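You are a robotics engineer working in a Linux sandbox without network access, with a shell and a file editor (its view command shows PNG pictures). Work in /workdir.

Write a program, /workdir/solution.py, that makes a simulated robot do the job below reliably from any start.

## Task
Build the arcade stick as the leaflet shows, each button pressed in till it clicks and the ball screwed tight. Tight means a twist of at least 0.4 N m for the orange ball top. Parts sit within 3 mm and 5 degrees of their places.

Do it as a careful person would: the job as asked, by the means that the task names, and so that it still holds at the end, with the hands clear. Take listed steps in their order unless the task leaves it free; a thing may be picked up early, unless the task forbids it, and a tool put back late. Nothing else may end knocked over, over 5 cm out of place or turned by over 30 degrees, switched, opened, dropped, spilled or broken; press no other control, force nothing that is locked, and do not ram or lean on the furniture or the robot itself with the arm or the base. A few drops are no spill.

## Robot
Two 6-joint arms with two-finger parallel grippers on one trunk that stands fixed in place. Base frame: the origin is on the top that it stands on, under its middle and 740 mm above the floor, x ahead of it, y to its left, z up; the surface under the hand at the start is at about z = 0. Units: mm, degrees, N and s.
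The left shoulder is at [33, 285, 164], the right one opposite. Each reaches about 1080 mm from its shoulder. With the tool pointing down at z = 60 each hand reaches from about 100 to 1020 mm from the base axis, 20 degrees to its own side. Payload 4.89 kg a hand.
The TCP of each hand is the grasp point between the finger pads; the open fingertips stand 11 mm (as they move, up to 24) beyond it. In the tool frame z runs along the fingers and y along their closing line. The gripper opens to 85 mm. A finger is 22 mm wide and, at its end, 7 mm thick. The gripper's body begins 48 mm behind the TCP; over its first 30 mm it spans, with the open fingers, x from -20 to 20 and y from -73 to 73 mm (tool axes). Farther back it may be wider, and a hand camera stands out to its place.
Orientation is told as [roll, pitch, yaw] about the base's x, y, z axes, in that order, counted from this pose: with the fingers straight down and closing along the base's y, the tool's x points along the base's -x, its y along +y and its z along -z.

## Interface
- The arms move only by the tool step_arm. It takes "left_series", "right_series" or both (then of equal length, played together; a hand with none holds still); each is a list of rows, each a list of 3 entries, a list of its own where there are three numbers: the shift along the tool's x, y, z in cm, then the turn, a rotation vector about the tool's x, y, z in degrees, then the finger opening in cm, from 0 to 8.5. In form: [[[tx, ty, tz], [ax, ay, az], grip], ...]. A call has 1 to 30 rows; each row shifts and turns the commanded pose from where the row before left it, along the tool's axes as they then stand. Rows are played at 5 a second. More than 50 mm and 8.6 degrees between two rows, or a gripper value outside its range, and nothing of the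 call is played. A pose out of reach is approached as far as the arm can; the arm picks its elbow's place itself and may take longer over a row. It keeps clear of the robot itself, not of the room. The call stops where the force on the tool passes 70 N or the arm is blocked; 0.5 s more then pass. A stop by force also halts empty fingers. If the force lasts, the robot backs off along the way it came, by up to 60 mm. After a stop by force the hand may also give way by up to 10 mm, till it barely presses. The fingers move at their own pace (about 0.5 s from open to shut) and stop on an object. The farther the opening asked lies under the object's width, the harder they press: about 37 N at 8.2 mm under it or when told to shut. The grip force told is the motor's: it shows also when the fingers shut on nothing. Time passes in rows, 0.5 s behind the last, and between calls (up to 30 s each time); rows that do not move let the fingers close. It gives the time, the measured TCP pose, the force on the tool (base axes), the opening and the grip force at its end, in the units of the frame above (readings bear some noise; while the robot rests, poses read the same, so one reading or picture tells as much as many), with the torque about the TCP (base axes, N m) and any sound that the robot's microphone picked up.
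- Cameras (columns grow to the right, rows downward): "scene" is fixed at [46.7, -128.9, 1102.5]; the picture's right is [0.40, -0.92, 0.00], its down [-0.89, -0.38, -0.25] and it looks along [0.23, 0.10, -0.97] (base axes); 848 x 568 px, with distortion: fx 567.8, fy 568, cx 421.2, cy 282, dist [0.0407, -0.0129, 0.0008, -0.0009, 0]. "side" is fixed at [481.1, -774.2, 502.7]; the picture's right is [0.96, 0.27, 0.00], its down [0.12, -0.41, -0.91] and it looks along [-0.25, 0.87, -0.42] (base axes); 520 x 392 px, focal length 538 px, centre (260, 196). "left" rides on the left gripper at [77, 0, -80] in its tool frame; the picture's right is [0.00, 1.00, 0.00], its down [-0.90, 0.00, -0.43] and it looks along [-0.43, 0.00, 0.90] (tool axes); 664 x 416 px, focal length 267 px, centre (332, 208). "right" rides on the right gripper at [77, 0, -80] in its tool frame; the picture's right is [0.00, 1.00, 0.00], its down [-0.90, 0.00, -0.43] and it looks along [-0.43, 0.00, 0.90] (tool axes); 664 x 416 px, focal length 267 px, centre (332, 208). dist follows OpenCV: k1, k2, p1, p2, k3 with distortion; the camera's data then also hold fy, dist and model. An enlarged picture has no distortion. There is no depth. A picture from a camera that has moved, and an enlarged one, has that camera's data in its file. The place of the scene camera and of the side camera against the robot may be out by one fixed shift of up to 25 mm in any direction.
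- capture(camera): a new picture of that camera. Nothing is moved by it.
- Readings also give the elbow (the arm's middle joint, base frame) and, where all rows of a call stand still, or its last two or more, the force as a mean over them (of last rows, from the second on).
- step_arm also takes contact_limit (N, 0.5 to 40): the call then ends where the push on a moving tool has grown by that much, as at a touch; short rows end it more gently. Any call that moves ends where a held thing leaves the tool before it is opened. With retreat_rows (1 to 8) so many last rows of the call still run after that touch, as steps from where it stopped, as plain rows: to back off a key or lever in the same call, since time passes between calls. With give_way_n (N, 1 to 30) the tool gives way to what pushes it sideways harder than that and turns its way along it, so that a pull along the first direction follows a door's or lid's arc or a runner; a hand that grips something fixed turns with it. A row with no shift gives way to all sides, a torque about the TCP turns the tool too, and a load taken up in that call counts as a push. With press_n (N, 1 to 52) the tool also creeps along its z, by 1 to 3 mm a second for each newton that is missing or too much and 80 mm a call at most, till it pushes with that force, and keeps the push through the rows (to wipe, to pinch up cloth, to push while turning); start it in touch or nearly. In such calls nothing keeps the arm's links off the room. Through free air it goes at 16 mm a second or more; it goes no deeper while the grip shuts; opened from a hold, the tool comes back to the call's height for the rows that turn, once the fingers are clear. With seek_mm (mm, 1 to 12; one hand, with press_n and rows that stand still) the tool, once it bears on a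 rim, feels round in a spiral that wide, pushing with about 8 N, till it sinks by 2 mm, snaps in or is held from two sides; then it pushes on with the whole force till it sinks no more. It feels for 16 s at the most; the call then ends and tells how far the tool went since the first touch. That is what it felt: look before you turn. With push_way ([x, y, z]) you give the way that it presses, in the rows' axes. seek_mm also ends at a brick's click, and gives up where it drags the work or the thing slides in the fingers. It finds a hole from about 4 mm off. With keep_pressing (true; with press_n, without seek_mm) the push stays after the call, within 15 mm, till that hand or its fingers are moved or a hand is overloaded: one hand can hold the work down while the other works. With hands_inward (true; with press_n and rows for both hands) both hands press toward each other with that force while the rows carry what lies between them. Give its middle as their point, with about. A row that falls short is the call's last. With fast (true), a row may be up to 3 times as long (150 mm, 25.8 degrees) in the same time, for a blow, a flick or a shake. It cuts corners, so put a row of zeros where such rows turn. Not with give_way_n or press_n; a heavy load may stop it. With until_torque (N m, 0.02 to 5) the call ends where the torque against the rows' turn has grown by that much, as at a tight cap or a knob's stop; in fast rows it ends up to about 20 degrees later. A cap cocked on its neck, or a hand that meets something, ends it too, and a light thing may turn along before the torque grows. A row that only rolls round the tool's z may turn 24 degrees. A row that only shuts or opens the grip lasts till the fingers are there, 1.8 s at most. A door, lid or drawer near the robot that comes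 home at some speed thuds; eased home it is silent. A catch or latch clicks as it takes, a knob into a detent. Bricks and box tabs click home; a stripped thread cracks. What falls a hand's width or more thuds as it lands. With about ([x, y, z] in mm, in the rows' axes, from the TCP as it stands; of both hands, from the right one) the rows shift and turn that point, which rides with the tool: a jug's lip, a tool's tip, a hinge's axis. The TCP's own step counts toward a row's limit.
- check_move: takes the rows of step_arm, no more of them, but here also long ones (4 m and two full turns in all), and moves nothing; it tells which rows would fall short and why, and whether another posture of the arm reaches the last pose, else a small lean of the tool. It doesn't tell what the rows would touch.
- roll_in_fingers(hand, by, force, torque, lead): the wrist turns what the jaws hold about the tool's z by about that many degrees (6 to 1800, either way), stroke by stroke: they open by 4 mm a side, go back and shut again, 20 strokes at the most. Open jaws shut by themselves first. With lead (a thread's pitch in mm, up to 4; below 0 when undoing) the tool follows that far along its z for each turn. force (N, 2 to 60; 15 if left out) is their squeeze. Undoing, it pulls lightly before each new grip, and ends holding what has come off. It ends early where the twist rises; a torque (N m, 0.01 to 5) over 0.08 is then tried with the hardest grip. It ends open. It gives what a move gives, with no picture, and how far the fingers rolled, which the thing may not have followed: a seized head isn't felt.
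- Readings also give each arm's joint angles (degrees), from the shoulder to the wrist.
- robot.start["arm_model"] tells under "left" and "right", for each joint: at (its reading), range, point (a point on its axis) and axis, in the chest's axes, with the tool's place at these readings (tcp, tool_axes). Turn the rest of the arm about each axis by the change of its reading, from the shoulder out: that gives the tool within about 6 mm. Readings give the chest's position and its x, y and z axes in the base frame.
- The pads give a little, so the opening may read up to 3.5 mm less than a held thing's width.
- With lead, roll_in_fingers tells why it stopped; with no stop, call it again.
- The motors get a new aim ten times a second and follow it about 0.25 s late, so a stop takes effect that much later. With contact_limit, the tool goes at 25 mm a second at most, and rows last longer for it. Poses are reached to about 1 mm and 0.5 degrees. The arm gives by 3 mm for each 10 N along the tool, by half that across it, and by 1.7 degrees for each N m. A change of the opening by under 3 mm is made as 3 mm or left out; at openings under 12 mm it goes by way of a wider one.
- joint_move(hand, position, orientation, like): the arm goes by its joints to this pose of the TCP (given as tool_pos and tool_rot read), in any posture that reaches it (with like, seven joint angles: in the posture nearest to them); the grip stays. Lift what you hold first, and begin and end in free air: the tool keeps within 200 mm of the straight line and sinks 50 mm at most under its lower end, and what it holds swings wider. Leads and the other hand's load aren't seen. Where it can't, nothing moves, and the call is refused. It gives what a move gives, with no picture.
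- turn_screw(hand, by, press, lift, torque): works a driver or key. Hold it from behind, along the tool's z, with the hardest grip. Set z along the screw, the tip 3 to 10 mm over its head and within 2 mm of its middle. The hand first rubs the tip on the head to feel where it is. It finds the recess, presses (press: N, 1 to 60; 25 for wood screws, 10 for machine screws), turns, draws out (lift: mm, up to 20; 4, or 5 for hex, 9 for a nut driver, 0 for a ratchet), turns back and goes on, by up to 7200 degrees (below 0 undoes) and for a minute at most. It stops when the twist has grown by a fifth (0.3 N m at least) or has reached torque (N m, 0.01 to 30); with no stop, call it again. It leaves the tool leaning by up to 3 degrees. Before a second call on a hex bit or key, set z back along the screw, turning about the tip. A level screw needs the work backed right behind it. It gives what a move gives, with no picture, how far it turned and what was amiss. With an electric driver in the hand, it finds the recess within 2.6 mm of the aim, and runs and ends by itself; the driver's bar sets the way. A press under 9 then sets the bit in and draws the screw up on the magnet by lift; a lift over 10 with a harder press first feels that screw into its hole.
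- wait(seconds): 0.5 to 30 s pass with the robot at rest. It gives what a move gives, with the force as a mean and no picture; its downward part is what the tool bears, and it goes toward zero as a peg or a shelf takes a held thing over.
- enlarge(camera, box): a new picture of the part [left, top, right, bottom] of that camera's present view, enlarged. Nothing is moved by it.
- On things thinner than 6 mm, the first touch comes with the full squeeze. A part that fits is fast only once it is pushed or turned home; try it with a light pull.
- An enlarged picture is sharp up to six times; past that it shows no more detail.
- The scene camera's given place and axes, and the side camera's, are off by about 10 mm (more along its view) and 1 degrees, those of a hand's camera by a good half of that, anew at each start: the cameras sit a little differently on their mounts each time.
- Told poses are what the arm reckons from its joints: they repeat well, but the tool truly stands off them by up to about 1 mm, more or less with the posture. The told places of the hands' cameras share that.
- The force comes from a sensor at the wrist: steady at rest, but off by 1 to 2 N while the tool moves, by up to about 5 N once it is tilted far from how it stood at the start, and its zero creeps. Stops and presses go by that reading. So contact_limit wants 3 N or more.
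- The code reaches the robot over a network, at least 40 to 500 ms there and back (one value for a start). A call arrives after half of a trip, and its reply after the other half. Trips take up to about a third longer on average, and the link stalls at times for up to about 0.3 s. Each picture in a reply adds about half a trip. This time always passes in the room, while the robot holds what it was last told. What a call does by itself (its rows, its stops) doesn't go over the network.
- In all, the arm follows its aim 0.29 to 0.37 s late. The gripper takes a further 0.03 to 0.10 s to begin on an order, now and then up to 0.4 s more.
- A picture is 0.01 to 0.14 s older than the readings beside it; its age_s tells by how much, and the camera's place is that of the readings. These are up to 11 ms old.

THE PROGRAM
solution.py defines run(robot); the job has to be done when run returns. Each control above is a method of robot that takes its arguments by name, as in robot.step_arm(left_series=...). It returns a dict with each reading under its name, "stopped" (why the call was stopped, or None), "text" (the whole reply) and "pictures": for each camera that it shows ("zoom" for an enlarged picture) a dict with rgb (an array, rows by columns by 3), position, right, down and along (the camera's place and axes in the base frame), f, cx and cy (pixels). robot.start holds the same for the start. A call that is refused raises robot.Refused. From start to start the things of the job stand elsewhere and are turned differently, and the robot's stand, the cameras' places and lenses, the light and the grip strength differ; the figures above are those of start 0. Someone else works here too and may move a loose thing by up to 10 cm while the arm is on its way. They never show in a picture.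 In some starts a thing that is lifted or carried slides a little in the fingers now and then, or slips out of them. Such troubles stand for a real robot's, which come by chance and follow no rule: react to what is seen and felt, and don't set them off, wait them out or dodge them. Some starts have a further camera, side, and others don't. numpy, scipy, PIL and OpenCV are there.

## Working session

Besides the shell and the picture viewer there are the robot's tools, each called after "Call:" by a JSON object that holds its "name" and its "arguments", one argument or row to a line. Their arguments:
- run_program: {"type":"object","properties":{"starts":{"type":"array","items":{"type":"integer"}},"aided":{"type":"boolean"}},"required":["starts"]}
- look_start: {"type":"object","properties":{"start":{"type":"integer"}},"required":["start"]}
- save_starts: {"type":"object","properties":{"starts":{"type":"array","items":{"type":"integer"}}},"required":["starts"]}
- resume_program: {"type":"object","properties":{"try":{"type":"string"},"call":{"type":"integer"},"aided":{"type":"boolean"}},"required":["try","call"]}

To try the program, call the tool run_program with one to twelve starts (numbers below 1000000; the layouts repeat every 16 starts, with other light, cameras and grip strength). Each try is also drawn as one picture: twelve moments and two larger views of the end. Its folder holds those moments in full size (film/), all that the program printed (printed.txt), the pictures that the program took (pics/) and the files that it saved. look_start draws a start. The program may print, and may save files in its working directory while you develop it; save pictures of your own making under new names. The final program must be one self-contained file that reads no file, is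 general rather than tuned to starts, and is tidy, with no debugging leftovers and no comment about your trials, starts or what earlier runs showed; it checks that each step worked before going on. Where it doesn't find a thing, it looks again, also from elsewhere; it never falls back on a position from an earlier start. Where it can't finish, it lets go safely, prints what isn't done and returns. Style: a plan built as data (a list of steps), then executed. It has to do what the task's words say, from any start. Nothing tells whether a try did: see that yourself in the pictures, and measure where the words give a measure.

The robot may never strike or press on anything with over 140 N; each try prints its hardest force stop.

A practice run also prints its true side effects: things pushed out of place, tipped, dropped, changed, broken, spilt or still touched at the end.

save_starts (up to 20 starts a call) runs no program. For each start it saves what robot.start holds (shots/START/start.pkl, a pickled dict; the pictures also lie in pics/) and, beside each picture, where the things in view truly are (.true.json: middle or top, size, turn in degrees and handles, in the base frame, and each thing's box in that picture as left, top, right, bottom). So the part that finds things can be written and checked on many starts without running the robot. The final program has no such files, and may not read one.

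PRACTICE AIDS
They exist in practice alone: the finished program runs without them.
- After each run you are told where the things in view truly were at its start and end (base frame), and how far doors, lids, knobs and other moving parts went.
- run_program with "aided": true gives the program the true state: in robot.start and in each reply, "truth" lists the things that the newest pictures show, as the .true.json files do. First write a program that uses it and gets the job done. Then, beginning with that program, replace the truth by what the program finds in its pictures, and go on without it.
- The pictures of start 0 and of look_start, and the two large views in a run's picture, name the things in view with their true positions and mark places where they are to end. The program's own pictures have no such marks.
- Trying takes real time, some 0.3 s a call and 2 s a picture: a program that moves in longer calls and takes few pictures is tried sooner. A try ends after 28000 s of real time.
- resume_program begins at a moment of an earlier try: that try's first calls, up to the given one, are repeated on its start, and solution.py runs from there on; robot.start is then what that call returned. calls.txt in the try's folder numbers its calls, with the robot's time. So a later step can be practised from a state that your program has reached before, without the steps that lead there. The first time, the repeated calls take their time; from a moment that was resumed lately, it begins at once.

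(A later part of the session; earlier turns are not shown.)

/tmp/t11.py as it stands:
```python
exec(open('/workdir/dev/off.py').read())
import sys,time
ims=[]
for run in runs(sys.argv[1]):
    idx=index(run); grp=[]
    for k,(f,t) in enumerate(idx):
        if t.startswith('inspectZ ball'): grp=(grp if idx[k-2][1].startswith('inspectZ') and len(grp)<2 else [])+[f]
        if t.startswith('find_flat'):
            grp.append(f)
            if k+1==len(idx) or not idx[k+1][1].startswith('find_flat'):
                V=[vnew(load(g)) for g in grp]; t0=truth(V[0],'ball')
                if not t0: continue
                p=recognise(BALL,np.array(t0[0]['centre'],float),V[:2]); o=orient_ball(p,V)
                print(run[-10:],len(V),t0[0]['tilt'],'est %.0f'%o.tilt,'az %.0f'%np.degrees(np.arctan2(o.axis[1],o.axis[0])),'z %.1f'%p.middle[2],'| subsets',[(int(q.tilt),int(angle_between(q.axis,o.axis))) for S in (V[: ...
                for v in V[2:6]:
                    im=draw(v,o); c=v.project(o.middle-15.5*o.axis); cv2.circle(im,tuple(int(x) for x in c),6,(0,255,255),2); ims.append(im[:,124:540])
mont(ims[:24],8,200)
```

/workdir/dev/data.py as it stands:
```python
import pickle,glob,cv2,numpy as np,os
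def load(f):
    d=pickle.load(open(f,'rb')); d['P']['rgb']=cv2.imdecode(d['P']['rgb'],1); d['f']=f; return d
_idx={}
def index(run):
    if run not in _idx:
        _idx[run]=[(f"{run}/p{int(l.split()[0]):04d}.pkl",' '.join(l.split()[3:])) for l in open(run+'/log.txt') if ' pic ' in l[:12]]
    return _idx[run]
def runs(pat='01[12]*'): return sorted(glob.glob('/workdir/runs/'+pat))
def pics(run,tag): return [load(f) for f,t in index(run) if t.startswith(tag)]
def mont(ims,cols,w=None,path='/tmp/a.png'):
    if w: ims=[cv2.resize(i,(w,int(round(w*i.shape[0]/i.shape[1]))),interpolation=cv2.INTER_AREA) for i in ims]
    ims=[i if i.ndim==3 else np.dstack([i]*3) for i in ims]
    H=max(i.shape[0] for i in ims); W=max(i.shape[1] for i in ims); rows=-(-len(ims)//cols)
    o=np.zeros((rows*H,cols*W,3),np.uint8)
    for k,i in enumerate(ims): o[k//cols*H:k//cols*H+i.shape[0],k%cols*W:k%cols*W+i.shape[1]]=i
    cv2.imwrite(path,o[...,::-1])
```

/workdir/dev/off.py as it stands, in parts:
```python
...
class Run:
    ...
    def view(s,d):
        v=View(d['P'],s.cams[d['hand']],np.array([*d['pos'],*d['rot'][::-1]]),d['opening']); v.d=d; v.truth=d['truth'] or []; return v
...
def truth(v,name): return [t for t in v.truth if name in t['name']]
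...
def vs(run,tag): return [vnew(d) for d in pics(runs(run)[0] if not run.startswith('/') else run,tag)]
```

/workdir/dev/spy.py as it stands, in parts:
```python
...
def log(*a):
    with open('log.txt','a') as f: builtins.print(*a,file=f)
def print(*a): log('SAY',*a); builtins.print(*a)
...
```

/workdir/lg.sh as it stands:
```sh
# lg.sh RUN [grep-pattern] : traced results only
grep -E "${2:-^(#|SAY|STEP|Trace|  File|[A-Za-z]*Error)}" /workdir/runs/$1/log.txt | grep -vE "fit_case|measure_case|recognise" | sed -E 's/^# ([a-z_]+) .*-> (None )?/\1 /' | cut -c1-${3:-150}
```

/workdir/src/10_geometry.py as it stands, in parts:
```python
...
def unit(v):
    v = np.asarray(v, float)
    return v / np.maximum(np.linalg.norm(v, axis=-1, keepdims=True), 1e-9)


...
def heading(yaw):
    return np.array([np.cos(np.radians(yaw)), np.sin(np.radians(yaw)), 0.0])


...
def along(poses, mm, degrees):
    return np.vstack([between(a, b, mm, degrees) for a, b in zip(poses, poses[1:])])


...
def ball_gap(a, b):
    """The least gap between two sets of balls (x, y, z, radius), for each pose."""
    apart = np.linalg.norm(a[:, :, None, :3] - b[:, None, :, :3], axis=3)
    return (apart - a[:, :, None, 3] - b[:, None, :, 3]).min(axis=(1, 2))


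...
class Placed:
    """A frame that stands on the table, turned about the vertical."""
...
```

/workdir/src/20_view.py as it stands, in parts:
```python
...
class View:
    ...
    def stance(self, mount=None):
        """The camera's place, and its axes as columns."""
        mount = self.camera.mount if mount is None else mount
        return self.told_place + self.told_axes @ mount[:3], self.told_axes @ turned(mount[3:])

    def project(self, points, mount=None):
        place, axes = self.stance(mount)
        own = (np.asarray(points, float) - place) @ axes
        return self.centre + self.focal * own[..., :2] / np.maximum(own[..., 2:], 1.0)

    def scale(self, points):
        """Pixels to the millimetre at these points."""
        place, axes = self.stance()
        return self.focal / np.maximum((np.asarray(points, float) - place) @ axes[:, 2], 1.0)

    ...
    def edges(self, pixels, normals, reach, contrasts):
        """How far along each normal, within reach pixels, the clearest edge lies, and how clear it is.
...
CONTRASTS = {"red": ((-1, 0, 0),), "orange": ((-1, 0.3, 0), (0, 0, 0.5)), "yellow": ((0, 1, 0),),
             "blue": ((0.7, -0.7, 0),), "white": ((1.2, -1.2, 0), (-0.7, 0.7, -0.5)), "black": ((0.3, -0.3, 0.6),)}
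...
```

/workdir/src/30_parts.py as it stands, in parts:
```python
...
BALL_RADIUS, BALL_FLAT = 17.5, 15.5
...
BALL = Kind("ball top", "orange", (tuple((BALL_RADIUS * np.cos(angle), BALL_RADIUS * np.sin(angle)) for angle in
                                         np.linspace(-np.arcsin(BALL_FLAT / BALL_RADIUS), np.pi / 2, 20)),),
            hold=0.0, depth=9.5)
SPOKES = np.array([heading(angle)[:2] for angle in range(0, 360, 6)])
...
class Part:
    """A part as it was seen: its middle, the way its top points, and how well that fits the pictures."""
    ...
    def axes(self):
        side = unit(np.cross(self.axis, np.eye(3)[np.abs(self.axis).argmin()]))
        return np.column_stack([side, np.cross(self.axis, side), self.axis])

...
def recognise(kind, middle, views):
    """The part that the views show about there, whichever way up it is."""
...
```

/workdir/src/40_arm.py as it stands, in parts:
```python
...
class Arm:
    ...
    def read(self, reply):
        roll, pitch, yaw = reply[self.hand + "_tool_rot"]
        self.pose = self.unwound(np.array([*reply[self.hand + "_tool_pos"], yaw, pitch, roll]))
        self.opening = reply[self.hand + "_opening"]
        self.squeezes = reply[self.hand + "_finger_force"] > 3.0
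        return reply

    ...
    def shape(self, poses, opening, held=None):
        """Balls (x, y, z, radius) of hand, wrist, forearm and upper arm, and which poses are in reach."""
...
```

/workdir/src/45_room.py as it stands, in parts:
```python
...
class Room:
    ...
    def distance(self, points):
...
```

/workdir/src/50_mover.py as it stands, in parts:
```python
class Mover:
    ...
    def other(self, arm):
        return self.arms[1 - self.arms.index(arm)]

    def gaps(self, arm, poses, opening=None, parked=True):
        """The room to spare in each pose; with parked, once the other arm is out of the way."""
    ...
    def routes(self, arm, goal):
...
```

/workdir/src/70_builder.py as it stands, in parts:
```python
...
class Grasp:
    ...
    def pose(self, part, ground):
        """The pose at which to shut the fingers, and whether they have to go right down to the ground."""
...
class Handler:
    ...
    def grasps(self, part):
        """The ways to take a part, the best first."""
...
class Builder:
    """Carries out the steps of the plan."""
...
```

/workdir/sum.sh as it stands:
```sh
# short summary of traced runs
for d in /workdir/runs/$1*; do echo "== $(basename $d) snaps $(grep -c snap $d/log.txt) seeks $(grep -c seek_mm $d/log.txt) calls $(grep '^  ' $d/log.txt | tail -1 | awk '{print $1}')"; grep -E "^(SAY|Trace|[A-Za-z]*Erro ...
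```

Call:
{"name": "run_program", "arguments": {
  "starts": [1,2,3,11,12,14,15],
  "aided": true
}}

```text
start 1: the program ran to its end; ended at 875 s after 531 calls; force stops 0; side effects: none; picture: runs/016_start1/film.png
truly, at the start (base frame, mm): lever sleeve middle [178.0, -98.0, 15.0], turned -130.0 degrees; dust washer middle [321.0, 263.0, 23.0], turned -83.0 degrees; small white button middle [363.0, 175.0, 15.0], turned 71.0 degrees; orange ball top middle [438.0, 77.0, 17.0], turned -98.0 degrees; red arcade button middle [157.0, 67.0, 15.0], turned -2.0 degrees; red arcade button middle [203.0, -190.0, 15.0], turned -99.0 degrees; yellow arcade button middle [391.0, -250.0, 15.0], turned -174.0 degrees; yellow arcade button middle [178.0, -342.0, 15.0], turned -36.0 degrees; blue arcade button middle [61.0, -171.0, 15.0], turned -75.0 degrees; blue arcade button middle [273.0, -212.0, 15.0], turned 29.0 degrees; arcade stick leaflet middle [591.0, -57.0, 133.0], turned -87.0 degrees; brass nut middle [375.0, -390.0, 6.0], turned -90.0 degrees; brass nut middle [375.0, -445.0, 6.0], turned -90.0 degrees; keypad leaflet middle [604.0, -610.0, 133.0], turned -90.0 degrees; key switch middle [292.0, -365.0, 13.0], turned -90.0 degrees; key switch middle [292.0, -405.0, 13.0], turned -90.0 degrees
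truly, at the end (base frame, mm): lever sleeve middle [294.0, 67.0, 67.0], turned -110.0 degrees; dust washer middle [295.0, 66.0, 53.0], turned -67.0 degrees; small white button middle [351.0, 21.0, 45.0], turned 128.0 degrees; orange ball top middle [295.0, 67.0, 98.0], turned -179.0 degrees; red arcade button middle [302.0, -27.0, 45.0], turned 12.0 degrees; red arcade button middle [259.0, -27.0, 45.0], turned -146.0 degrees; yellow arcade button middle [310.0, -68.0, 45.0], turned -168.0 degrees; yellow arcade button middle [267.0, -68.0, 45.0], turned 82.0 degrees; blue arcade button middle [268.0, -109.0, 45.0], turned -78.0 degrees; blue arcade button middle [311.0, -109.0, 45.0], turned 36.0 degrees; arcade stick case middle [299.0, -15.0, 46.0], turned -90.0 degrees; peg board middle [321.0, 263.0, 13.0], turned -83.0 degrees; arcade stick leaflet middle [591.0, -57.0, 133.0], turned -87.0 degrees
white button: the left arm has no clear way
washer: the washer slipped out of the fingers
The arcade stick is built.

start 2: the program ran to its end; ended at 17 s after 6 calls; force stops 0; side effects: none; picture: runs/016_start2/film.png
truly, at the start (base frame, mm): lever sleeve middle [429.0, 69.0, 15.0], turned -94.0 degrees; dust washer middle [304.0, 214.0, 23.0], turned -90.0 degrees; small white button middle [167.0, 201.0, 15.0], turned 2.0 degrees; orange ball top middle [373.0, 285.0, 17.0], turned 143.0 degrees; red arcade button middle [323.0, -272.0, 15.0], turned 40.0 degrees; red arcade button middle [398.0, -248.0, 15.0], turned -109.0 degrees; yellow arcade button middle [146.0, -159.0, 15.0], turned -79.0 degrees; yellow arcade button middle [425.0, 2.0, 15.0], turned -112.0 degrees; blue arcade button middle [101.0, -35.0, 15.0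], turned 179.0 degrees; blue arcade button middle [141.0, 47.0, 15.0], turned -142.0 degrees; arcade stick leaflet middle [583.0, 111.0, 133.0], turned -93.0 degrees; keypad leaflet middle [604.0, -610.0, 133.0], turned -90.0 degrees; switch plate middle [413.0, -610.0, 17.0], turned -90.0 degrees; brass nut middle [375.0, -445.0, 6.0], turned -90.0 degrees; arcade stick case middle [300.0, -15.0, 46.0], turned -90.0 degrees; brass nut middle [375.0, -390.0, 6.0], turned -90.0 degrees
truly, at the end (base frame, mm): lever sleeve middle [429.0, 69.0, 15.0], turned -94.0 degrees; dust washer middle [304.0, 214.0, 23.0], turned -90.0 degrees; small white button middle [167.0, 201.0, 15.0], turned 2.0 degrees; orange ball top middle [373.0, 285.0, 17.0], turned 143.0 degrees; red arcade button middle [323.0, -272.0, 15.0], turned 40.0 degrees; red arcade button middle [398.0, -248.0, 15.0], turned -109.0 degrees; yellow arcade button middle [146.0, -159.0, 15.0], turned -79.0 degrees; yellow arcade button middle [425.0, 2.0, 15.0], turned -112.0 degrees; blue arcade button middle [101.0, -35.0, 15.0], turned 179.0 degrees; blue arcade button middle [141.0, 47.0, 15.0], turned -142.0 degrees; keypad leaflet middle [604.0, -610.0, 133.0], turned -90.0 degrees; switch plate middle [413.0, -610.0, 17.0], turned -90.0 degrees; brass nut middle [375.0, -445.0, 6.0], turned -90.0 degrees; brass nut middle [375.0, -390.0, 6.0], turned -90.0 degrees; board rest middle [375.0, -610.0, 7.0], turned -90.0 degrees
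Stopped: the right arm has no clear way. Not done: red button, red button, yellow button, yellow button, blue button, blue button, white button, sleeve, washer, ball top.

start 3: the program ran to its end; ended at 670 s after 496 calls; force stops 0; side effects: none; picture: runs/016_start3/film.png
truly, at the start (base frame, mm): lever sleeve middle [441.0, 184.0, 15.0], turned -16.0 degrees; dust washer middle [253.0, 250.0, 23.0], turned -89.0 degrees; small white button middle [332.0, 343.0, 15.0], turned -100.0 degrees; orange ball top middle [433.0, 52.0, 17.0], turned -131.0 degrees; red arcade button middle [164.0, 34.0, 15.0], turned -3.0 degrees; red arcade button middle [420.0, -22.0, 15.0], turned -85.0 degrees; yellow arcade button middle [418.0, -180.0, 15.0], turned 74.0 degrees; yellow arcade button middle [338.0, -290.0, 15.0], turned -94.0 degrees; blue arcade button middle [150.0, -261.0, 15.0], turned 42.0 degrees; blue arcade button middle [166.0, -81.0, 15.0], turned -35.0 degrees; arcade stick leaflet middle [579.0, 44.0, 133.0], turned -91.0 degrees; arcade stick case middle [300.0, -15.0, 46.0], turned -90.0 degrees; brass nut middle [375.0, -390.0, 6.0], turned -90.0 degrees; peg board middle [253.0, 250.0, 13.0], turned -89.0 degrees; key switch middle [292.0, -365.0, 13.0], turned -90.0 degrees; brass nut middle [375.0, -445.0, 6.0], turned -90.0 degrees
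truly, at the end (base frame, mm): lever sleeve middle [294.0, 66.0, 67.0], turned 1.0 degrees; dust washer middle [294.0, 66.0, 53.0], turned -88.0 degrees; small white button middle [350.0, 21.0, 45.0], turned -100.0 degrees; orange ball top middle [294.0, 67.0, 98.0], turned -142.0 degrees; red arcade button middle [302.0, -27.0, 45.0], turned 32.0 degrees; red arcade button middle [259.0, -28.0, 45.0], turned -81.0 degrees; yellow arcade button middle [310.0, -68.0, 45.0], turned 81.0 degrees; yellow arcade button middle [267.0, -69.0, 45.0], turned -95.0 degrees; blue arcade button middle [268.0, -110.0, 45.0], turned 35.0 degrees; blue arcade button middle [311.0, -109.0, 45.0], turned -33.0 degrees; arcade stick case middle [299.0, -15.0, 46.0], turned -89.0 degrees; peg board middle [253.0, 250.0, 13.0], turned -89.0 degrees; arcade stick leaflet middle [579.0, 44.0, 133.0], turned -91.0 degrees
The arcade stick is built.

start 11: the program ran to its end; ended at 922 s after 540 calls; force stops 0; side effects: none; picture: runs/016_start11/film.png
truly, at the start (base frame, mm): lever sleeve middle [202.0, 166.0, 15.0], turned 47.0 degrees; dust washer middle [391.0, 266.0, 23.0], turned -104.0 degrees; small white button middle [277.0, 167.0, 15.0], turned 94.0 degrees; orange ball top middle [462.0, 165.0, 17.0], turned 106.0 degrees; red arcade button middle [279.0, -231.0, 15.0], turned -104.0 degrees; red arcade button middle [155.0, -138.0, 15.0], turned -170.0 degrees; yellow arcade button middle [352.0, -219.0, 15.0], turned -128.0 degrees; yellow arcade button middle [189.0, -224.0, 15.0], turned -29.0 degrees; blue arcade button middle [427.0, -192.0, 15.0], turned 19.0 degrees; blue arcade button middle [403.0, -317.0, 15.0], turned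 -163.0 degrees; arcade stick leaflet middle [602.0, 16.0, 133.0], turned -92.0 degrees; keypad leaflet middle [604.0, -610.0, 133.0], turned -90.0 degrees; brass nut middle [375.0, -390.0, 6.0], turned -90.0 degrees; brass nut middle [375.0, -445.0, 6.0], turned -90.0 degrees; switch plate middle [413.0, -610.0, 17.0], turned -90.0 degrees; arcade stick case middle [300.0, -15.0, 46.0], turned -90.0 degrees
truly, at the end (base frame, mm): lever sleeve middle [295.0, 67.0, 67.0], turned 90.0 degrees; dust washer middle [295.0, 67.0, 53.0], turned -107.0 degrees; small white button middle [351.0, 21.0, 45.0], turned 151.0 degrees; orange ball top middle [295.0, 67.0, 98.0], turned 69.0 degrees; red arcade button middle [259.0, -27.0, 45.0], turned -100.0 degrees; red arcade button middle [302.0, -27.0, 45.0], turned -168.0 degrees; yellow arcade button middle [311.0, -68.0, 45.0], turned -122.0 degrees; yellow arcade button middle [268.0, -68.0, 45.0], turned -33.0 degrees; blue arcade button middle [311.0, -109.0, 45.0], turned 34.0 degrees; blue arcade button middle [268.0, -109.0, 45.0], turned -167.0 degrees; arcade stick case middle [299.0, -15.0, 46.0], turned -90.0 degrees; peg board middle [391.0, 266.0, 13.0], turned -104.0 degrees; arcade stick leaflet middle [602.0, 16.0, 133.0], turned -92.0 degrees
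sleeve: the sleeve did not go in
The arcade stick is built.

start 12: the program ran to its end; ended at 926 s after 732 calls; force stops 0; side effects: none; picture: runs/016_start12/film.png
truly, at the start (base frame, mm): lever sleeve middle [429.0, 183.0, 15.0], turned 86.0 degrees; dust washer middle [325.0, 316.0, 23.0], turned -94.0 degrees; small white button middle [161.0, 260.0, 15.0], turned 24.0 degrees; orange ball top middle [295.0, 437.0, 17.0], turned 65.0 degrees; red arcade button middle [7.0, -103.0, 15.0], turned -6.0 degrees; red arcade button middle [297.0, -193.0, 15.0], turned 77.0 degrees; yellow arcade button middle [248.0, -111.0, 15.0], turned 143.0 degrees; yellow arcade button middle [445.0, -15.0, 15.0], turned -22.0 degrees; blue arcade button middle [116.0, -184.0, 15.0], turned -154.0 degrees; blue arcade button middle [427.0, 123.0, 15.0], turned 27.0 degrees; arcade stick leaflet middle [595.0, 5.0, 133.0], turned -88.0 degrees; brass nut middle [375.0, -290.0, 6.0], turned -90.0 degrees; brass nut middle [375.0, -345.0, 6.0], turned -90.0 degrees; key switch middle [292.0, -265.0, 13.0], turned -90.0 degrees; key switch middle [292.0, -305.0, 13.0], turned -90.0 degrees; keypad leaflet middle [604.0, -510.0, 133.0], turned -90.0 degrees
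truly, at the end (base frame, mm): lever sleeve middle [296.0, 167.0, 67.0], turned 92.0 degrees; dust washer middle [104.0, 153.0, 1.0], turned -98.0 degrees; small white button middle [352.0, 121.0, 45.0], turned 29.0 degrees; orange ball top middle [295.0, 437.0, 17.0], turned 65.0 degrees; red arcade button middle [260.0, 73.0, 45.0], turned -65.0 degrees; red arcade button middle [303.0, 73.0, 45.0], turned 79.0 degrees; yellow arcade button middle [311.0, 32.0, 45.0], turned 168.0 degrees; yellow arcade button middle [268.0, 32.0, 45.0], turned -22.0 degrees; blue arcade button middle [268.0, -9.0, 45.0], turned -151.0 degrees; blue arcade button middle [311.0, -9.0, 45.0], turned 31.0 degrees; arcade stick case middle [300.0, 85.0, 46.0], turned -90.0 degrees; peg board middle [325.0, 316.0, 13.0], turned -94.0 degrees; arcade stick leaflet middle [595.0, 5.0, 133.0], turned -88.0 degrees
washer: there is no bare place for the washer
washer: the washer is not home
washer: there is no bare place for the washer
washer: the washer slipped out of the fingers
washer: the fingers shut beside the washer
washer: the fingers shut beside the washer
washer: the fingers shut beside the washer
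washer: the washer slipped out of the fingers
Stopped: gave up on the washer. Not done: washer, ball top.

start 14: the program ran to its end; ended at 728 s after 485 calls; force stops 0; side effects: none; picture: runs/016_start14/film.png
truly, at the start (base frame, mm): lever sleeve middle [443.0, 57.0, 15.0], turned -101.0 degrees; dust washer middle [293.0, 283.0, 23.0], turned -102.0 degrees; small white button middle [104.0, 77.0, 15.0], turned 116.0 degrees; orange ball top middle [254.0, 171.0, 17.0], turned -58.0 degrees; red arcade button middle [270.0, -213.0, 15.0], turned 21.0 degrees; red arcade button middle [460.0, 2.0, 15.0], turned 62.0 degrees; yellow arcade button middle [77.0, -266.0, 15.0], turned 143.0 degrees; yellow arcade button middle [439.0, -85.0, 15.0], turned -96.0 degrees; blue arcade button middle [333.0, -258.0, 15.0], turned -7.0 degrees; blue arcade button middle [259.0, -287.0, 15.0], turned 123.0 degrees; keypad leaflet middle [604.0, -610.0, 133.0], turned -90.0 degrees; arcade stick leaflet middle [611.0, -41.0, 133.0], turned -93.0 degrees; switch plate middle [413.0, -610.0, 17.0], turned -90.0 degrees; brass nut middle [375.0, -445.0, 6.0], turned -90.0 degrees; board rest middle [375.0, -610.0, 7.0], turned -90.0 degrees; brass nut middle [375.0, -390.0, 6.0], turned -90.0 degrees
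truly, at the end (base frame, mm): lever sleeve middle [295.0, 67.0, 67.0], turned -102.0 degrees; dust washer middle [296.0, 67.0, 53.0], turned -105.0 degrees; small white button middle [351.0, 21.0, 45.0], turned 118.0 degrees; orange ball top middle [295.0, 67.0, 98.0], turned -22.0 degrees; red arcade button middle [303.0, -27.0, 45.0], turned -12.0 degrees; red arcade button middle [260.0, -27.0, 45.0], turned 60.0 degrees; yellow arcade button middle [268.0, -68.0, 45.0], turned -112.0 degrees; yellow arcade button middle [311.0, -68.0, 45.0], turned -65.0 degrees; blue arcade button middle [311.0, -109.0, 45.0], turned -11.0 degrees; blue arcade button middle [268.0, -109.0, 45.0], turned 139.0 degrees; arcade stick case middle [299.0, -15.0, 46.0], turned -90.0 degrees; peg board middle [293.0, 283.0, 13.0], turned -102.0 degrees; arcade stick leaflet middle [611.0, -41.0, 133.0], turned -93.0 degrees
The arcade stick is built.

start 15: the program ran to its end; ended at 1023 s after 1257 calls; force stops 0; side effects: none; picture: runs/016_start15/film.png
truly, at the start (base frame, mm): lever sleeve middle [98.0, 201.0, 15.0], turned -46.0 degrees; dust washer middle [309.0, 279.0, 23.0], turned -85.0 degrees; small white button middle [463.0, 148.0, 15.0], turned 81.0 degrees; orange ball top middle [160.0, 333.0, 17.0], turned -12.0 degrees; red arcade button middle [444.0, -41.0, 15.0], turned -89.0 degrees; red arcade button middle [294.0, -197.0, 15.0], turned 103.0 degrees; yellow arcade button middle [160.0, -87.0, 15.0], turned -133.0 degrees; yellow arcade button middle [364.0, -172.0, 15.0], turned 17.0 degrees; blue arcade button middle [78.0, 70.0, 15.0], turned 113.0 degrees; blue arcade button middle [149.0, -27.0, 15.0], turned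 180.0 degrees; arcade stick leaflet middle [593.0, 97.0, 133.0], turned -89.0 degrees; peg board middle [309.0, 279.0, 13.0], turned -85.0 degrees; arcade stick case middle [300.0, 35.0, 46.0], turned -90.0 degrees
truly, at the end (base frame, mm): lever sleeve middle [295.0, 116.0, 67.0], turned -60.0 degrees; dust washer middle [295.0, 116.0, 53.0], turned -82.0 degrees; small white button middle [351.0, 71.0, 45.0], turned 79.0 degrees; orange ball top middle [295.0, 117.0, 98.0], turned -8.0 degrees; red arcade button middle [303.0, 23.0, 45.0], turned -89.0 degrees; red arcade button middle [260.0, 22.0, 45.0], turned 102.0 degrees; yellow arcade button middle [311.0, -18.0, 45.0], turned -178.0 degrees; yellow arcade button middle [268.0, -19.0, 45.0], turned 15.0 degrees; blue arcade button middle [268.0, -60.0, 45.0], turned -169.0 degrees; blue arcade button middle [311.0, -59.0, 45.0], turned 135.0 degrees; arcade stick case middle [299.0, 35.0, 46.0], turned -90.0 degrees; peg board middle [309.0, 279.0, 13.0], turned -85.0 degrees; arcade stick leaflet middle [593.0, 97.0, 133.0], turned -89.0 degrees
ball top: the ball top is out of reach
ball top: the ball top is out of reach
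ball top: the ball top is out of reach
ball top: the ball top is out of reach
ball top: the ball top is out of reach
The arcade stick is built.
```

```bash
cd /workdir; ./sum.sh 016 | grep ==; df -h /workdir | tail -1; du -sh runs
```

```text
== 016_start1 snaps 7 seeks 5 calls 531
== 016_start11 snaps 7 seeks 6 calls 540
== 016_start12 snaps 7 seeks 9 calls 732
== 016_start14 snaps 7 seeks 3 calls 485
== 016_start15 snaps 7 seeks 4 calls 1257
== 016_start2 snaps 0 seeks 0 calls 6
== 016_start3 snaps 7 seeks 3 calls 496
/dev/vda        252G  3.6G   78G   5% /
2.1G	runs
```

```bash
cd /workdir && cut -c1-200 runs/016_start2/log.txt | head -14; echo; grep -B8 "SAY white" runs/016_start1/log.txt | cut -c1-260; echo; awk '/STEP ball/{f=1} f' runs/016_start15/log.txt | grep "fall short" | sed -E 's/^ *[0-9]+ //; s/[0-9]+/N/g' | sort | uniq -c | sort -rn | head -4 | cut -c1-330; awk '/STEP ball/{f=1} f' runs/016_start15/log.txt | grep -E "^(# (insp|appr|put|pick|cal)|SAY)" | sed -E 's/^# ([a-z_]+) .*-> (None )?/\1 /' | cut -c1-100 | tail -9
```

```text
  1 r step 1 t 1.0 [644.1, -476.8, 335.0] [0.0, 0.0, 0.0] F [-0.7, 0.2, -0.9] Tz -0.02 op 85.1 0.1
  2 l step 1 t 2.2 [551.2, 103.8, 334.9] [0.0, 0.0, 0.0] F [-0.1, -0.2, -0.3] Tz 0.0 op 85.1 0.1
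  4 l step 19 t 7.3 [119.9, 120.2, 690.0] [0.2, -0.1, -10.1] F [-0.2, 0.0, -0.1] Tz 0.0 op 85.1 0.1
  5 r step 1 t 8.4 [644.1, -476.8, 334.8] [0.0, 0.0, 0.0] F [-0.4, 0.3, -0.5] Tz -0.01 op 85.1 0.1
# survey  -> None 
  6 r step 1 t 16.5 [644.1, -476.8, 334.8] [0.0, 0.0, 0.0] F [-0.6, 0.3, -0.6] Tz -0.02 op 85.1 0.0
# survey  -> None 
SAY Stopped: the right arm has no clear way. Not done: red button, red button, yellow button, yellow button, blue button, blue button, white button, sleeve, washer, ball top.

  323 l step 11 t 458.2 [356.5, 202.2, 137.9] [-0.1, 0.1, -74.9] F [0.3, -0.5, 0.7] Tz 0.01 op 85.2 0.0
  324 pic l inspectW white button
  325 pic l inspectZ white button
  327 l step 12 t 463.2 [335.7, 176.1, 136.7] [0.1, -0.1, -0.1] F [1.0, -1.6, 0.9] Tz 0.03 op 85.2 0.0
  328 pic l inspectW white button
  329 pic l inspectZ white button
# recognise  -> <white button [362.1 174.1  15.2] ax[  0   0 100] fit0.98> 
# inspect white button [363.4 174.8  18. ] -> <white button [362.1 174.1  15.2] ax[  0   0 100] fit0.98> 
SAY white button: the left arm has no clear way

    433 right hand would fall short: row N (row N: the arm would meet the robot's body; short by N.N mm and N.N degrees; no clear posture reaches the last pose from here; it does with the tool turned by [N.N, N.N, -N.N] degrees about the base axes)
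     12 right hand would fall short: row N, N, N, N, N (row N: the arm would meet the other arm; short by N.N mm and N.N degrees; another posture of the arm reaches the last pose)
     12 right hand would fall short: row N, N, N, N (row N: the arm would meet the other arm; short by N.N mm and N.N degrees; no clear posture reaches the last pose from here; it does with the tool turned by [-N.N, N.N, N.N] degrees about the base axes)
     12 right hand would fall short: row N (row N: the arm would meet the robot's body; short by N.N mm and N.N degrees; no clear posture reaches the last pose from here; it does with the tool turned by [-N.N, N.N, N.N] degrees about the base axes)
put_down [ 15.7 166.   16.1] 
inspect <ball top [ 15.5 166.1  15.9] ax[  0   0 100] fit0.98> 
approach <right yaw0 p15 turn0> 
pick <right yaw0 p15 turn0> <ball top [-0.8  0.  12.9] ax[ 27   0 -96] fit1.00>
put_down [135.2 135.7  15.9] 
inspect <ball top [135.2 135.9  16.2] ax[  0   0 100] fit0.96> 
approach <right yaw0 p0 turn0> 
pick <right yaw0 p0 turn0> <ball top [ 0.4  0.  13.6] ax[   0    0 -100] fit0.93>
SAY The arcade stick is built.
```

```bash
cd /workdir && cat > st.sh <<'E'
# st.sh RUN STEPNAME [n] : compact call log of one step
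awk -v s="STEP $2" 'index($0,"STEP")==1{f=(index($0,s)==1)} f' /workdir/runs/$1/log.txt | grep -vE " pic |fit_case|measure_case|recognise" | grep -E "${4:-^#|SAY|contact|seek|press_n|roll|heard}" | sed -E 's/^# ([a-z_]+) .*-> (None )?/\1 /; s/ t [0-9.]+//; s/ Tz [-0-9.]+//; s/the (right|left) tool went since the first touch/went/; s/stopped in row . \((right|left) hand\)//; s/; the commanded.*//; s/contact_limit/cl/; s/, /,/g' | cut -c1-190 | head -${3:-40}
E
chmod +x st.sh; ./st.sh 016_start11 sleeve 14; echo; ./st.sh 016_start1 washer 14; echo; ./st.sh 016_start12 washer 30
```

```text
inspect <sleeve [201.  165.9  15.1] ax[  0   0 100] fit1.00> 
  366 r step 2 cl=8 [201.3,166.1,71.2] [0.1,-0.2,-30.2] F [-0.7,1.0,0.9] op 25.9 0.0
approach <right yaw-30 p0 turn0> 
  369 r step 4 cl=5 [200.1,166.4,36.5] [0.0,0.3,-29.7] F [-0.8,1.2,-0.4] op 25.9 0.0
pick <right yaw-30 p0 turn0> <sleeve [-0.3  0.  21.2] ax[   1    0 -100] fit1.00>
check_hold <sleeve [-0.3  0.1 20.9] ax[   1    0 -100] fit1.00>
check_hold <sleeve [-0.3 -0.2 21. ] ax[   1    0 -100] fit0.96>
  380 r step 9 cl=4 [294.7,66.8,117.5] [-0.1,0.2,0.4] F [-1.3,1.2,-0.6] op 12.0 24.4 LIMIT
  381 r step 3 press_n=5 seek_mm=2.5 [294.0,67.5,88.4] [-0.3,0.2,0.4] F [-0.8,0.5,1.0] op 12.0 24.8 went: [-0.5,0.5,0.0] : it sank and bears again,or is held from two sides
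check_hold <sleeve [-0.3 -0.5 32.8] ax[   1    0 -100] fit0.69>
check_hold <sleeve [-1.6 -0.4 24. ] ax[   4   -1 -100] fit0.97>
  388 r step 9 cl=4 [293.7,67.2,116.8] [0.1,0.0,0.4] F [-0.6,0.1,-0.3] op 12.0 24.1 LIMIT
  389 r step 3 press_n=5 seek_mm=2.5 [294.7,67.0,88.2] [-0.2,0.3,0.6] F [-1.1,2.0,0.3] op 12.0 24.4 went: [0.8,-0.1,0.0] : it sank and bears again,or is held from two sides
check_hold <sleeve [-1.6 -0.4 24.1] ax[   4   -1 -100] fit0.64>

inspect <washer [320.5 262.1  22.9] ax[  0   0 100] fit1.00> 
  432 r step 2 cl=8 [320.5,262.0,75.1] [-0.1,0.0,0.2] F [-0.3,-0.3,1.2] op 52.4 0.1
approach <right yaw0 p0 turn0> 
  435 r step 4 cl=5 [321.0,262.3,39.6] [0.3,0.0,-0.3] F [-0.4,0.3,0.6] op 52.4 0.1
pick <right yaw0 p0 turn0> <washer [ 0.   0.  16.8] ax[   0    1 -100] fit1.00>
check_hold <washer [ 0.  -1.  16.6] ax[   0    1 -100] fit1.00>
check_hold <washer [ 0.  -1.5 16.3] ax[   0    1 -100] fit1.00>
  446 r step 7 cl=4 [297.8,68.1,95.1] [0.0,0.0,0.3] F [-0.2,0.1,0.5] op 36.8 17.0 LIMIT
  447 r step 3 press_n=5 seek_mm=2.5 [297.7,67.6,87.8] [0.0,-0.2,0.2] F [-0.2,0.3,0.8] op 33.6 0.1 went: [0.2,-0.3,-5.4] : the held thing left the tool
  448 r step 2 cl=4 [297.8,67.4,78.9] [0.0,-0.1,0.2] F [-0.5,0.4,0.8] op 33.6 0.3
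SAY washer: the washer slipped out of the fingers
at_seat <washer [-3.7 81.7 53.4] ax[  0  -1 100] fit0.91> 
at_seat <washer [-3.7 81.8 53.3] ax[  0  -1 100] fit0.92> 
build 

inspect <washer [324.  317.8  22.8] ax[  0   0 100] fit0.98> 
  408 r step 2 cl=8 [324.2,317.7,75.2] [0.0,0.1,-0.1] F [-0.4,-0.7,0.8] op 52.1 0.1
approach <right yaw0 p0 turn0> 
  411 r step 3 cl=5 [322.4,317.5,39.7] [0.0,0.0,-0.1] F [-0.3,-0.2,0.6] op 52.1 0.1
pick <right yaw0 p0 turn0> <washer [-1.   0.  17.1] ax[   0    0 -100] fit1.00>
check_hold <washer [-1.   1.6 17. ] ax[   0    0 -100] fit0.90>
check_hold <washer [-0.6  1.9 16.4] ax[   1   -5 -100] fit0.98>
  422 r step 7 cl=4 [295.1,167.0,98.6] [0.0,0.0,0.4] F [-0.1,-0.5,0.3] op 37.6 17.7 LIMIT
  423 r step 3 press_n=5 seek_mm=2.5 [295.3,168.0,95.5] [-0.3,0.0,-0.1] F [0.1,-0.7,0.6] op 37.6 18.4 went: [0.4,0.9,0.2] : it sank and bears again,or is held from two sides
check_hold <washer [-0.6  1.9 16.4] ax[   1   -5 -100] fit0.98>
check_hold <washer [-0.6  1.9 16.4] ax[   1   -5 -100] fit0.98>
  430 r step 7 cl=4 [295.2,166.5,97.3] [0.5,0.1,0.5] F [0.0,-0.5,-0.3] op 37.6 18.5 LIMIT
  431 r step 3 press_n=5 seek_mm=2.5 [295.9,167.7,95.0] [-0.4,-0.2,0.5] F [-0.4,-1.6,0.5] op 37.6 17.8 went: [0.4,1.0,-0.1] : it sank and bears again,or is held from two sides
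check_hold <washer [-0.6  1.9 16.4] ax[   1   -5 -100] fit0.98>
SAY washer: there is no bare place for the washer
check_hold <washer [-0.6  1.9 16.4] ax[   1   -5 -100] fit0.98>
check_hold <washer [-0.6  1.9 16.4] ax[   1   -5 -100] fit0.98>
  443 r step 7 cl=4 [295.4,167.0,94.8] [0.2,0.0,0.0] F [-0.8,-1.0,0.6] op 37.6 17.8 LIMIT
  444 r step 3 press_n=5 seek_mm=2.5 [295.7,166.1,94.4] [0.7,-0.2,0.0] F [-0.2,-0.3,0.8] op 37.6 17.8 went: [0.0,-1.0,0.0] : it sank and bears again,or is held from two sides
  445 r step 4 cl=4 [295.8,166.3,93.9] [0.7,-0.2,0.0] F [-0.9,-0.4,0.3] op 37.6 18.0 LIMIT
check_hold <washer [-0.6  1.9 16.4] ax[   1   -5 -100] fit0.98>
insert 
at_seat 
SAY washer: the washer is not home
at_seat 
inspect 
inspect 
inspect 
survey 
inspect 
```

```bash
cd /workdir && python3 - <<'E'
exec(open('/workdir/dev/off.py').read())
ims=[]
for run,tag,n in (('016_start12','check_holdZ washer',6),('016_start12','at_seatZ washer',2),('016_start11','check_holdZ sleeve',4)):
  for v in vs(run,tag)[:n]:
    ims.append((255*(v.rgb/255)**0.7).astype(np.uint8)[:,100:564]); print([(t['centre'],t['tilt']) for t in truth(v,tag.split()[1])],v.pose[:4])
mont(ims,6,w=280)
E
grep -n "fall short" runs/016_start15/log.txt | grep "body" | head -1 | cut -c1-200; ./st.sh 016_start12 washer 100 | tail -22
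```

```text
[([295.0, 168.0, 139.0], 3)] [293.6 167.9 155.5  -0.1]
[([296.0, 167.0, 104.0], 3)] [294.3 166.7 120.5   0.4]
[([297.0, 168.0, 80.0], 34)] [295.3 168.   95.5  -0.1]
[([297.0, 168.0, 105.0], 34)] [295.1 167.8 120.8  -0.1]
[([297.0, 167.0, 79.0], 40)] [295.9 167.7  95.    0.5]
[([297.0, 167.0, 140.0], 40)] [295.1 166.8 154.9   0. ]
[([297.0, 167.0, 79.0], 40)] [266.5 167.8 170.7   0. ]
[([297.0, 167.0, 79.0], 40)] [287.9 196.5 171.4 -75. ]
[([295.0, 67.0, 134.0], 1)] [293.1  66.6 155.1   0.4]
[([297.0, 67.0, 118.0], 1)] [295.3  67.3 138.8   0.8]
[([296.0, 67.0, 67.0], 0)] [294.   67.5  88.4   0.4]
[([296.0, 67.0, 129.0], 0)] [293.9  67.3 150.3   0.4]
578:  487 right hand would fall short: row 20 (row 20: the arm would meet the robot's body; short by 26.0 mm and 0.0 degrees; no clear posture reaches the last pose from here; it does with the tool tu
  642 r step 4 cl=5 [105.4,151.9,21.1] [-0.4,0.0,0.0] F [0.1,-0.3,1.6] op 52.1 0.1 LIMIT
SAY washer: the fingers shut beside the washer
at_seat 
inspect <washer [104.4 153.2   1.7] ax[  0   0 100] fit0.95> 
  667 r step 3 cl=8 [104.4,153.7,59.4] [0.0,0.1,-30.0] F [-0.4,-0.7,0.8] op 52.1 0.1
approach <right yaw-30 p0 turn0> 
  670 r step 4 cl=5 [104.6,154.0,21.0] [0.0,0.1,-30.0] F [-0.8,-0.5,1.2] op 52.1 0.1 LIMIT
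SAY washer: the fingers shut beside the washer
at_seat 
inspect <washer [106.1 155.6   1.3] ax[  0   0 100] fit0.88> 
  695 r step 3 cl=8 [106.2,155.5,58.2] [0.2,0.0,29.8] F [0.0,-1.6,1.0] op 52.1 0.0
approach <right yaw30 p0 turn0> 
  698 r step 4 cl=5 [105.7,155.9,21.0] [0.1,0.0,29.8] F [-0.3,-0.4,1.1] op 52.1 0.1 LIMIT
SAY washer: the fingers shut beside the washer
at_seat 
inspect <washer [105.5 156.2   1.1] ax[  0   0 100] fit0.92> 
  723 r step 3 cl=8 [105.6,156.8,58.8] [0.1,0.2,-59.9] F [-0.2,-0.2,0.4] op 52.1 0.0
approach <right yaw-60 p0 turn0> 
  726 r step 4 cl=5 [106.2,156.2,20.9] [0.1,0.2,-59.9] F [-0.1,-0.6,1.9] op 52.1 0.3 LIMIT
pick <right yaw-60 p0 turn0> <washer [-0.3  0.  24.7] ax[   1    1 -100] fit0.84>
SAY washer: the washer slipped out of the fingers
SAY Stopped: gave up on the washer. Not done: washer,ball top.
```

View /tmp/a.png

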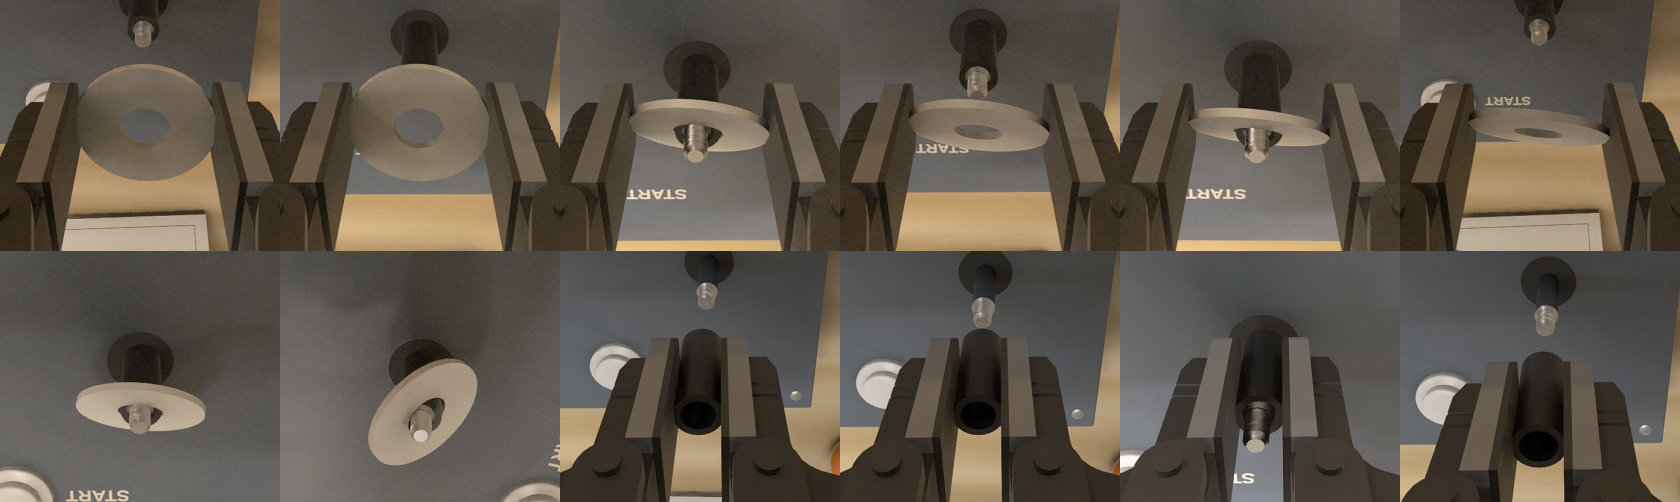

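```bash
cd /workdir && awk '/STEP ball/{f=1} f' runs/016_start15/log.txt | grep -E "^(# (insp|appr|put|cal|surv)|SAY)" | sed -E 's/^# ([a-z_]+) .*-> (None )?/\1 /' | cut -c1-70 | head -16; grep -h learn_room runs/016_start15/log.txt runs/016_start1/log.txt; cat > dev/plan.py <<'E'
exec(open('/workdir/dev/off.py').read())
exec(''.join(open(f).read() for f in sorted(glob.glob('/workdir/src/[6-8]*.py'))))
import json
class F:
    class Refused(Exception): pass
    def __init__(s,n): s.start=pickle.load(open(f'/workdir/shots/{n}/start.pkl','rb'))
    def check_move(s,**k): return dict(text='ok')
def things(n):
    T={}
    for f in glob.glob(f'/workdir/shots/{n}/pics/*.true.json'):
        for t in json.load(open(f))['things']: T[t['name'],tuple(t['centre'])]=t
    T=list(T.values()); nut=max((t for t in T if 'brass' in t['name']),key=lambda t:t['centre'][1],default=None)
    if not any('stick case' in t['name'] for t in T): T.append(dict(name='arcade stick case',centre=[nut['centre'][0]-75,nut['centre'][1]+375,46],yaw=-90))
    return T
def world(n):
    B=Builder(F(n)); room=B.room; T=things(n)
    for t in T:
        if 'leaflet' in t['name']:
            p=np.array(t['centre'])-94*heading(t['yaw']+90); room.leaflets.append(Placed(p[0],p[1],t['yaw']+90))
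        if 'stick case' in t['name']: room.case=Placed(*t['centre'][:2],t['yaw']+90)
    room.left_wall=room.case.y+555; room.far_wall=room.case.x+435
    B.mover.arms[1].pose=B.mover.arms[1].park.copy()
    return B,T
def detail(B,arm,pose,op):
    hand,wr,fo,tr,ok=arm.shape(pose[None],op); o=B.mover.other(arm); fx=np.concatenate(o.shape(o.park[None],85)[:4],axis=1)
    return ok,[(round((B.room.distance(b[...,:3])-b[...,3]).min()),round(ball_gap(b,fx)[0])) for b in (hand,wr,fo,tr[:,7:])]
E
cat > /tmp/t12.py <<'E'
exec(open('/workdir/dev/plan.py').read())
B,T=world(15); p=Part(BALL,np.array([160.,333,15.5]))
print([a.base for a in B.mover.arms])
for g in B.handler.grasps(p)[:60:4]:
    pose,_=g.pose(p,0); print(g.arm.hand,g.yaw,g.pitch,*detail(B,g.arm,pose,49))
B,T=world(1); r,l=B.mover.arms; r.pose=r.park.copy(); l.pose=np.array([335.7,176.1,136.7,0,0,0]); B.room.left_wall=537
print(B.mover.gaps(l,[l.pose,l.park],parked=False)); print(sorted(round(B.mover.gaps(l,along([l.pose,*rt],15,6),parked=False).min()) for rt in B.mover.routes(l,l.park))[-8:])
E
python3 /tmp/t12.py
```

```text
calibrate True [ 0.1 -0.9  7.4 -0.5  0.1 -0.1]
inspect <ball top [161.2 333.8  16.3] ax[ 32 -92 -21] fit0.94> 
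approach <right yaw109 p-35 turn100> 
put_down [ 90.6 285.8  17. ] 
inspect <ball top [ 94.3 282.1  17.1] ax[ 96   5 -28] fit0.96> 
SAY ball top: the ball top is out of reach
inspect <ball top [ 94.2 282.2  17.1] ax[ 96   5 -28] fit0.98> 
SAY ball top: the ball top is out of reach
inspect <ball top [ 94.2 282.2  17.4] ax[ 97   8 -24] fit0.84> 
SAY ball top: the ball top is out of reach
inspect <ball top [ 94.3 282.2  17.4] ax[ 96   5 -28] fit0.97> 
SAY ball top: the ball top is out of reach
inspect <ball top [ 94.2 282.3  17.2] ax[ 96   5 -28] fit0.96> 
SAY ball top: the ball top is out of reach
inspect <ball top [ 94.2 282.3  17.2] ax[ 96   5 -28] fit0.95> 
approach <right yaw3 p65 turn-105> 
# learn_room  -> None <501.0 96.0 0.00> <510.0 -558.0 0.00> 738.00 588.00
# learn_room  -> None <498.0 -66.0 3.00> <510.0 -609.0 0.00> 741.00 535.00
[array([  59.9, -420. ,  164. ]), array([ 59.9, 420. , 164. ])]
right 105 0 [ True] [(87, 17), (145, 33), (152, 186), (31, 220)]
right 165 0 [ True] [(120, 17), (145, 33), (152, 186), (31, 220)]
right 105 -20 [ True] [(43, 33), (81, 93), (89, 250), (61, 212)]
right 150 -20 [ True] [(84, 44), (104, 100), (114, 257), (64, 207)]
right 15 30 [ True] [(109, 21), (160, 104), (164, 247), (54, 230)]
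right -90 30 [ True] [(97, 19), (57, 111), (65, 254), (60, 213)]
right -30 30 [ True] [(94, 13), (87, 132), (99, 269), (78, 204)]
right 0 45 [ True] [(93, 32), (131, 159), (139, 297), (82, 231)]
right -45 45 [ True] [(71, 47), (26, 178), (62, 281), (97, 202)]
right -90 45 [ True] [(67, 29), (17, 148), (27, 258), (57, 209)]
right -120 30 [ True] [(92, 7), (76, 66), (87, 218), (40, 220)]
right 30 15 [ True] [(114, 3), (162, 56), (171, 205), (33, 223)]
left -75 45 [ True] [(57, 471), (81, 431), (110, 446), (94, 344)]
right 0 15 [ True] [(105, 0), (137, 75), (146, 227), (47, 213)]
[17.76 41.94]
[12, 12, 12, 12, 12, 12, 12, 12]
```

```bash
cd /workdir && python3 /tmp/t11.py '016_start1[45]' | head -3; python3 - <<'E'
exec(open('/workdir/dev/off.py').read())
V=vs('016_start15','inspectZ ball')[:2]+vs('016_start15','find_flat')[:4]
mont([v.rgb.astype(np.uint8)[:,124:540] for v in V],6,w=280)
E
```

```text
16_start14 6 0 est 0 az -180 z 15.9 | subsets [(0, 0), (70, 70), (0, 0)]
16_start15 4 0 est 101 az -66 z 16.3 | subsets [(100, 0), (100, 0), (100, 0)]
16_start15 3 108 est 106 az 3 z 16.8 | subsets [(106, 0), (106, 0), (106, 0)]
```

View /tmp/a.png

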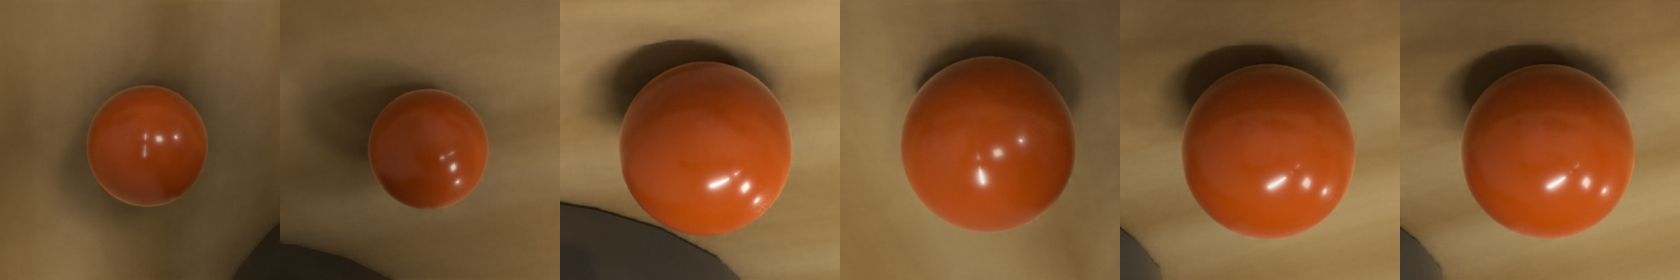

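```bash
cd /workdir && cat > /tmp/t13.py <<'E'
exec(open('/workdir/dev/off.py').read())
def dents(ball,view,con):
    sight = view.stance()[0] - ball.middle; sine = BALL_RADIUS / np.linalg.norm(sight)
    rim = np.column_stack([np.sqrt(1 - sine ** 2) * SPOKES, np.full(len(SPOKES), sine)]) @ replace(ball, axis=unit(sight)).axes.T
    pixels, outer = (view.project(ball.middle + (BALL_RADIUS + out) * rim) for out in (-0.8, 0.2)); scale = np.linalg.norm(outer - pixels, axis=1)
    o,c = view.edges(pixels, unit(outer - pixels), 2.2 * scale.mean(), con); return pixels+o[:,None]*unit(outer-pixels),o/scale-0.8,c
ims=[]
for run,V in (('15',vs('016_start15','inspectZ ball')[:2]+vs('016_start15','find_flat')[:1]),('14',vs('016_start14','inspectZ ball')[:2]+vs('016_start14','find_flat')[:1])):
    p=recognise(BALL,np.array(truth(V[0],'ball')[0]['centre'],float),V[:2])
    for v in V:
        px,d,c=dents(p,v,CONTRASTS['orange']); m=v.project(p.middle); h=int(22*v.scale(p.middle)); k=420/(2*h); x0,y0=int(m[0])-h,int(m[1])-h
        im=cv2.resize(np.ascontiguousarray((255*(v.rgb/255)**.7).astype(np.uint8)[max(y0,0):y0+2*h,x0:x0+2*h]),None,fx=k,fy=k,interpolation=cv2.INTER_CUBIC)
        for q,cc in zip(px,c): cv2.circle(im,tuple(np.int32((q+.5-(x0,max(y0,0)))*k)),2,(0,255,0) if cc>.05 else (255,0,255),-1)
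        ims.append(im)
mont(ims,3)
E
python3 /tmp/t13.py
```

```text
(no output)
```

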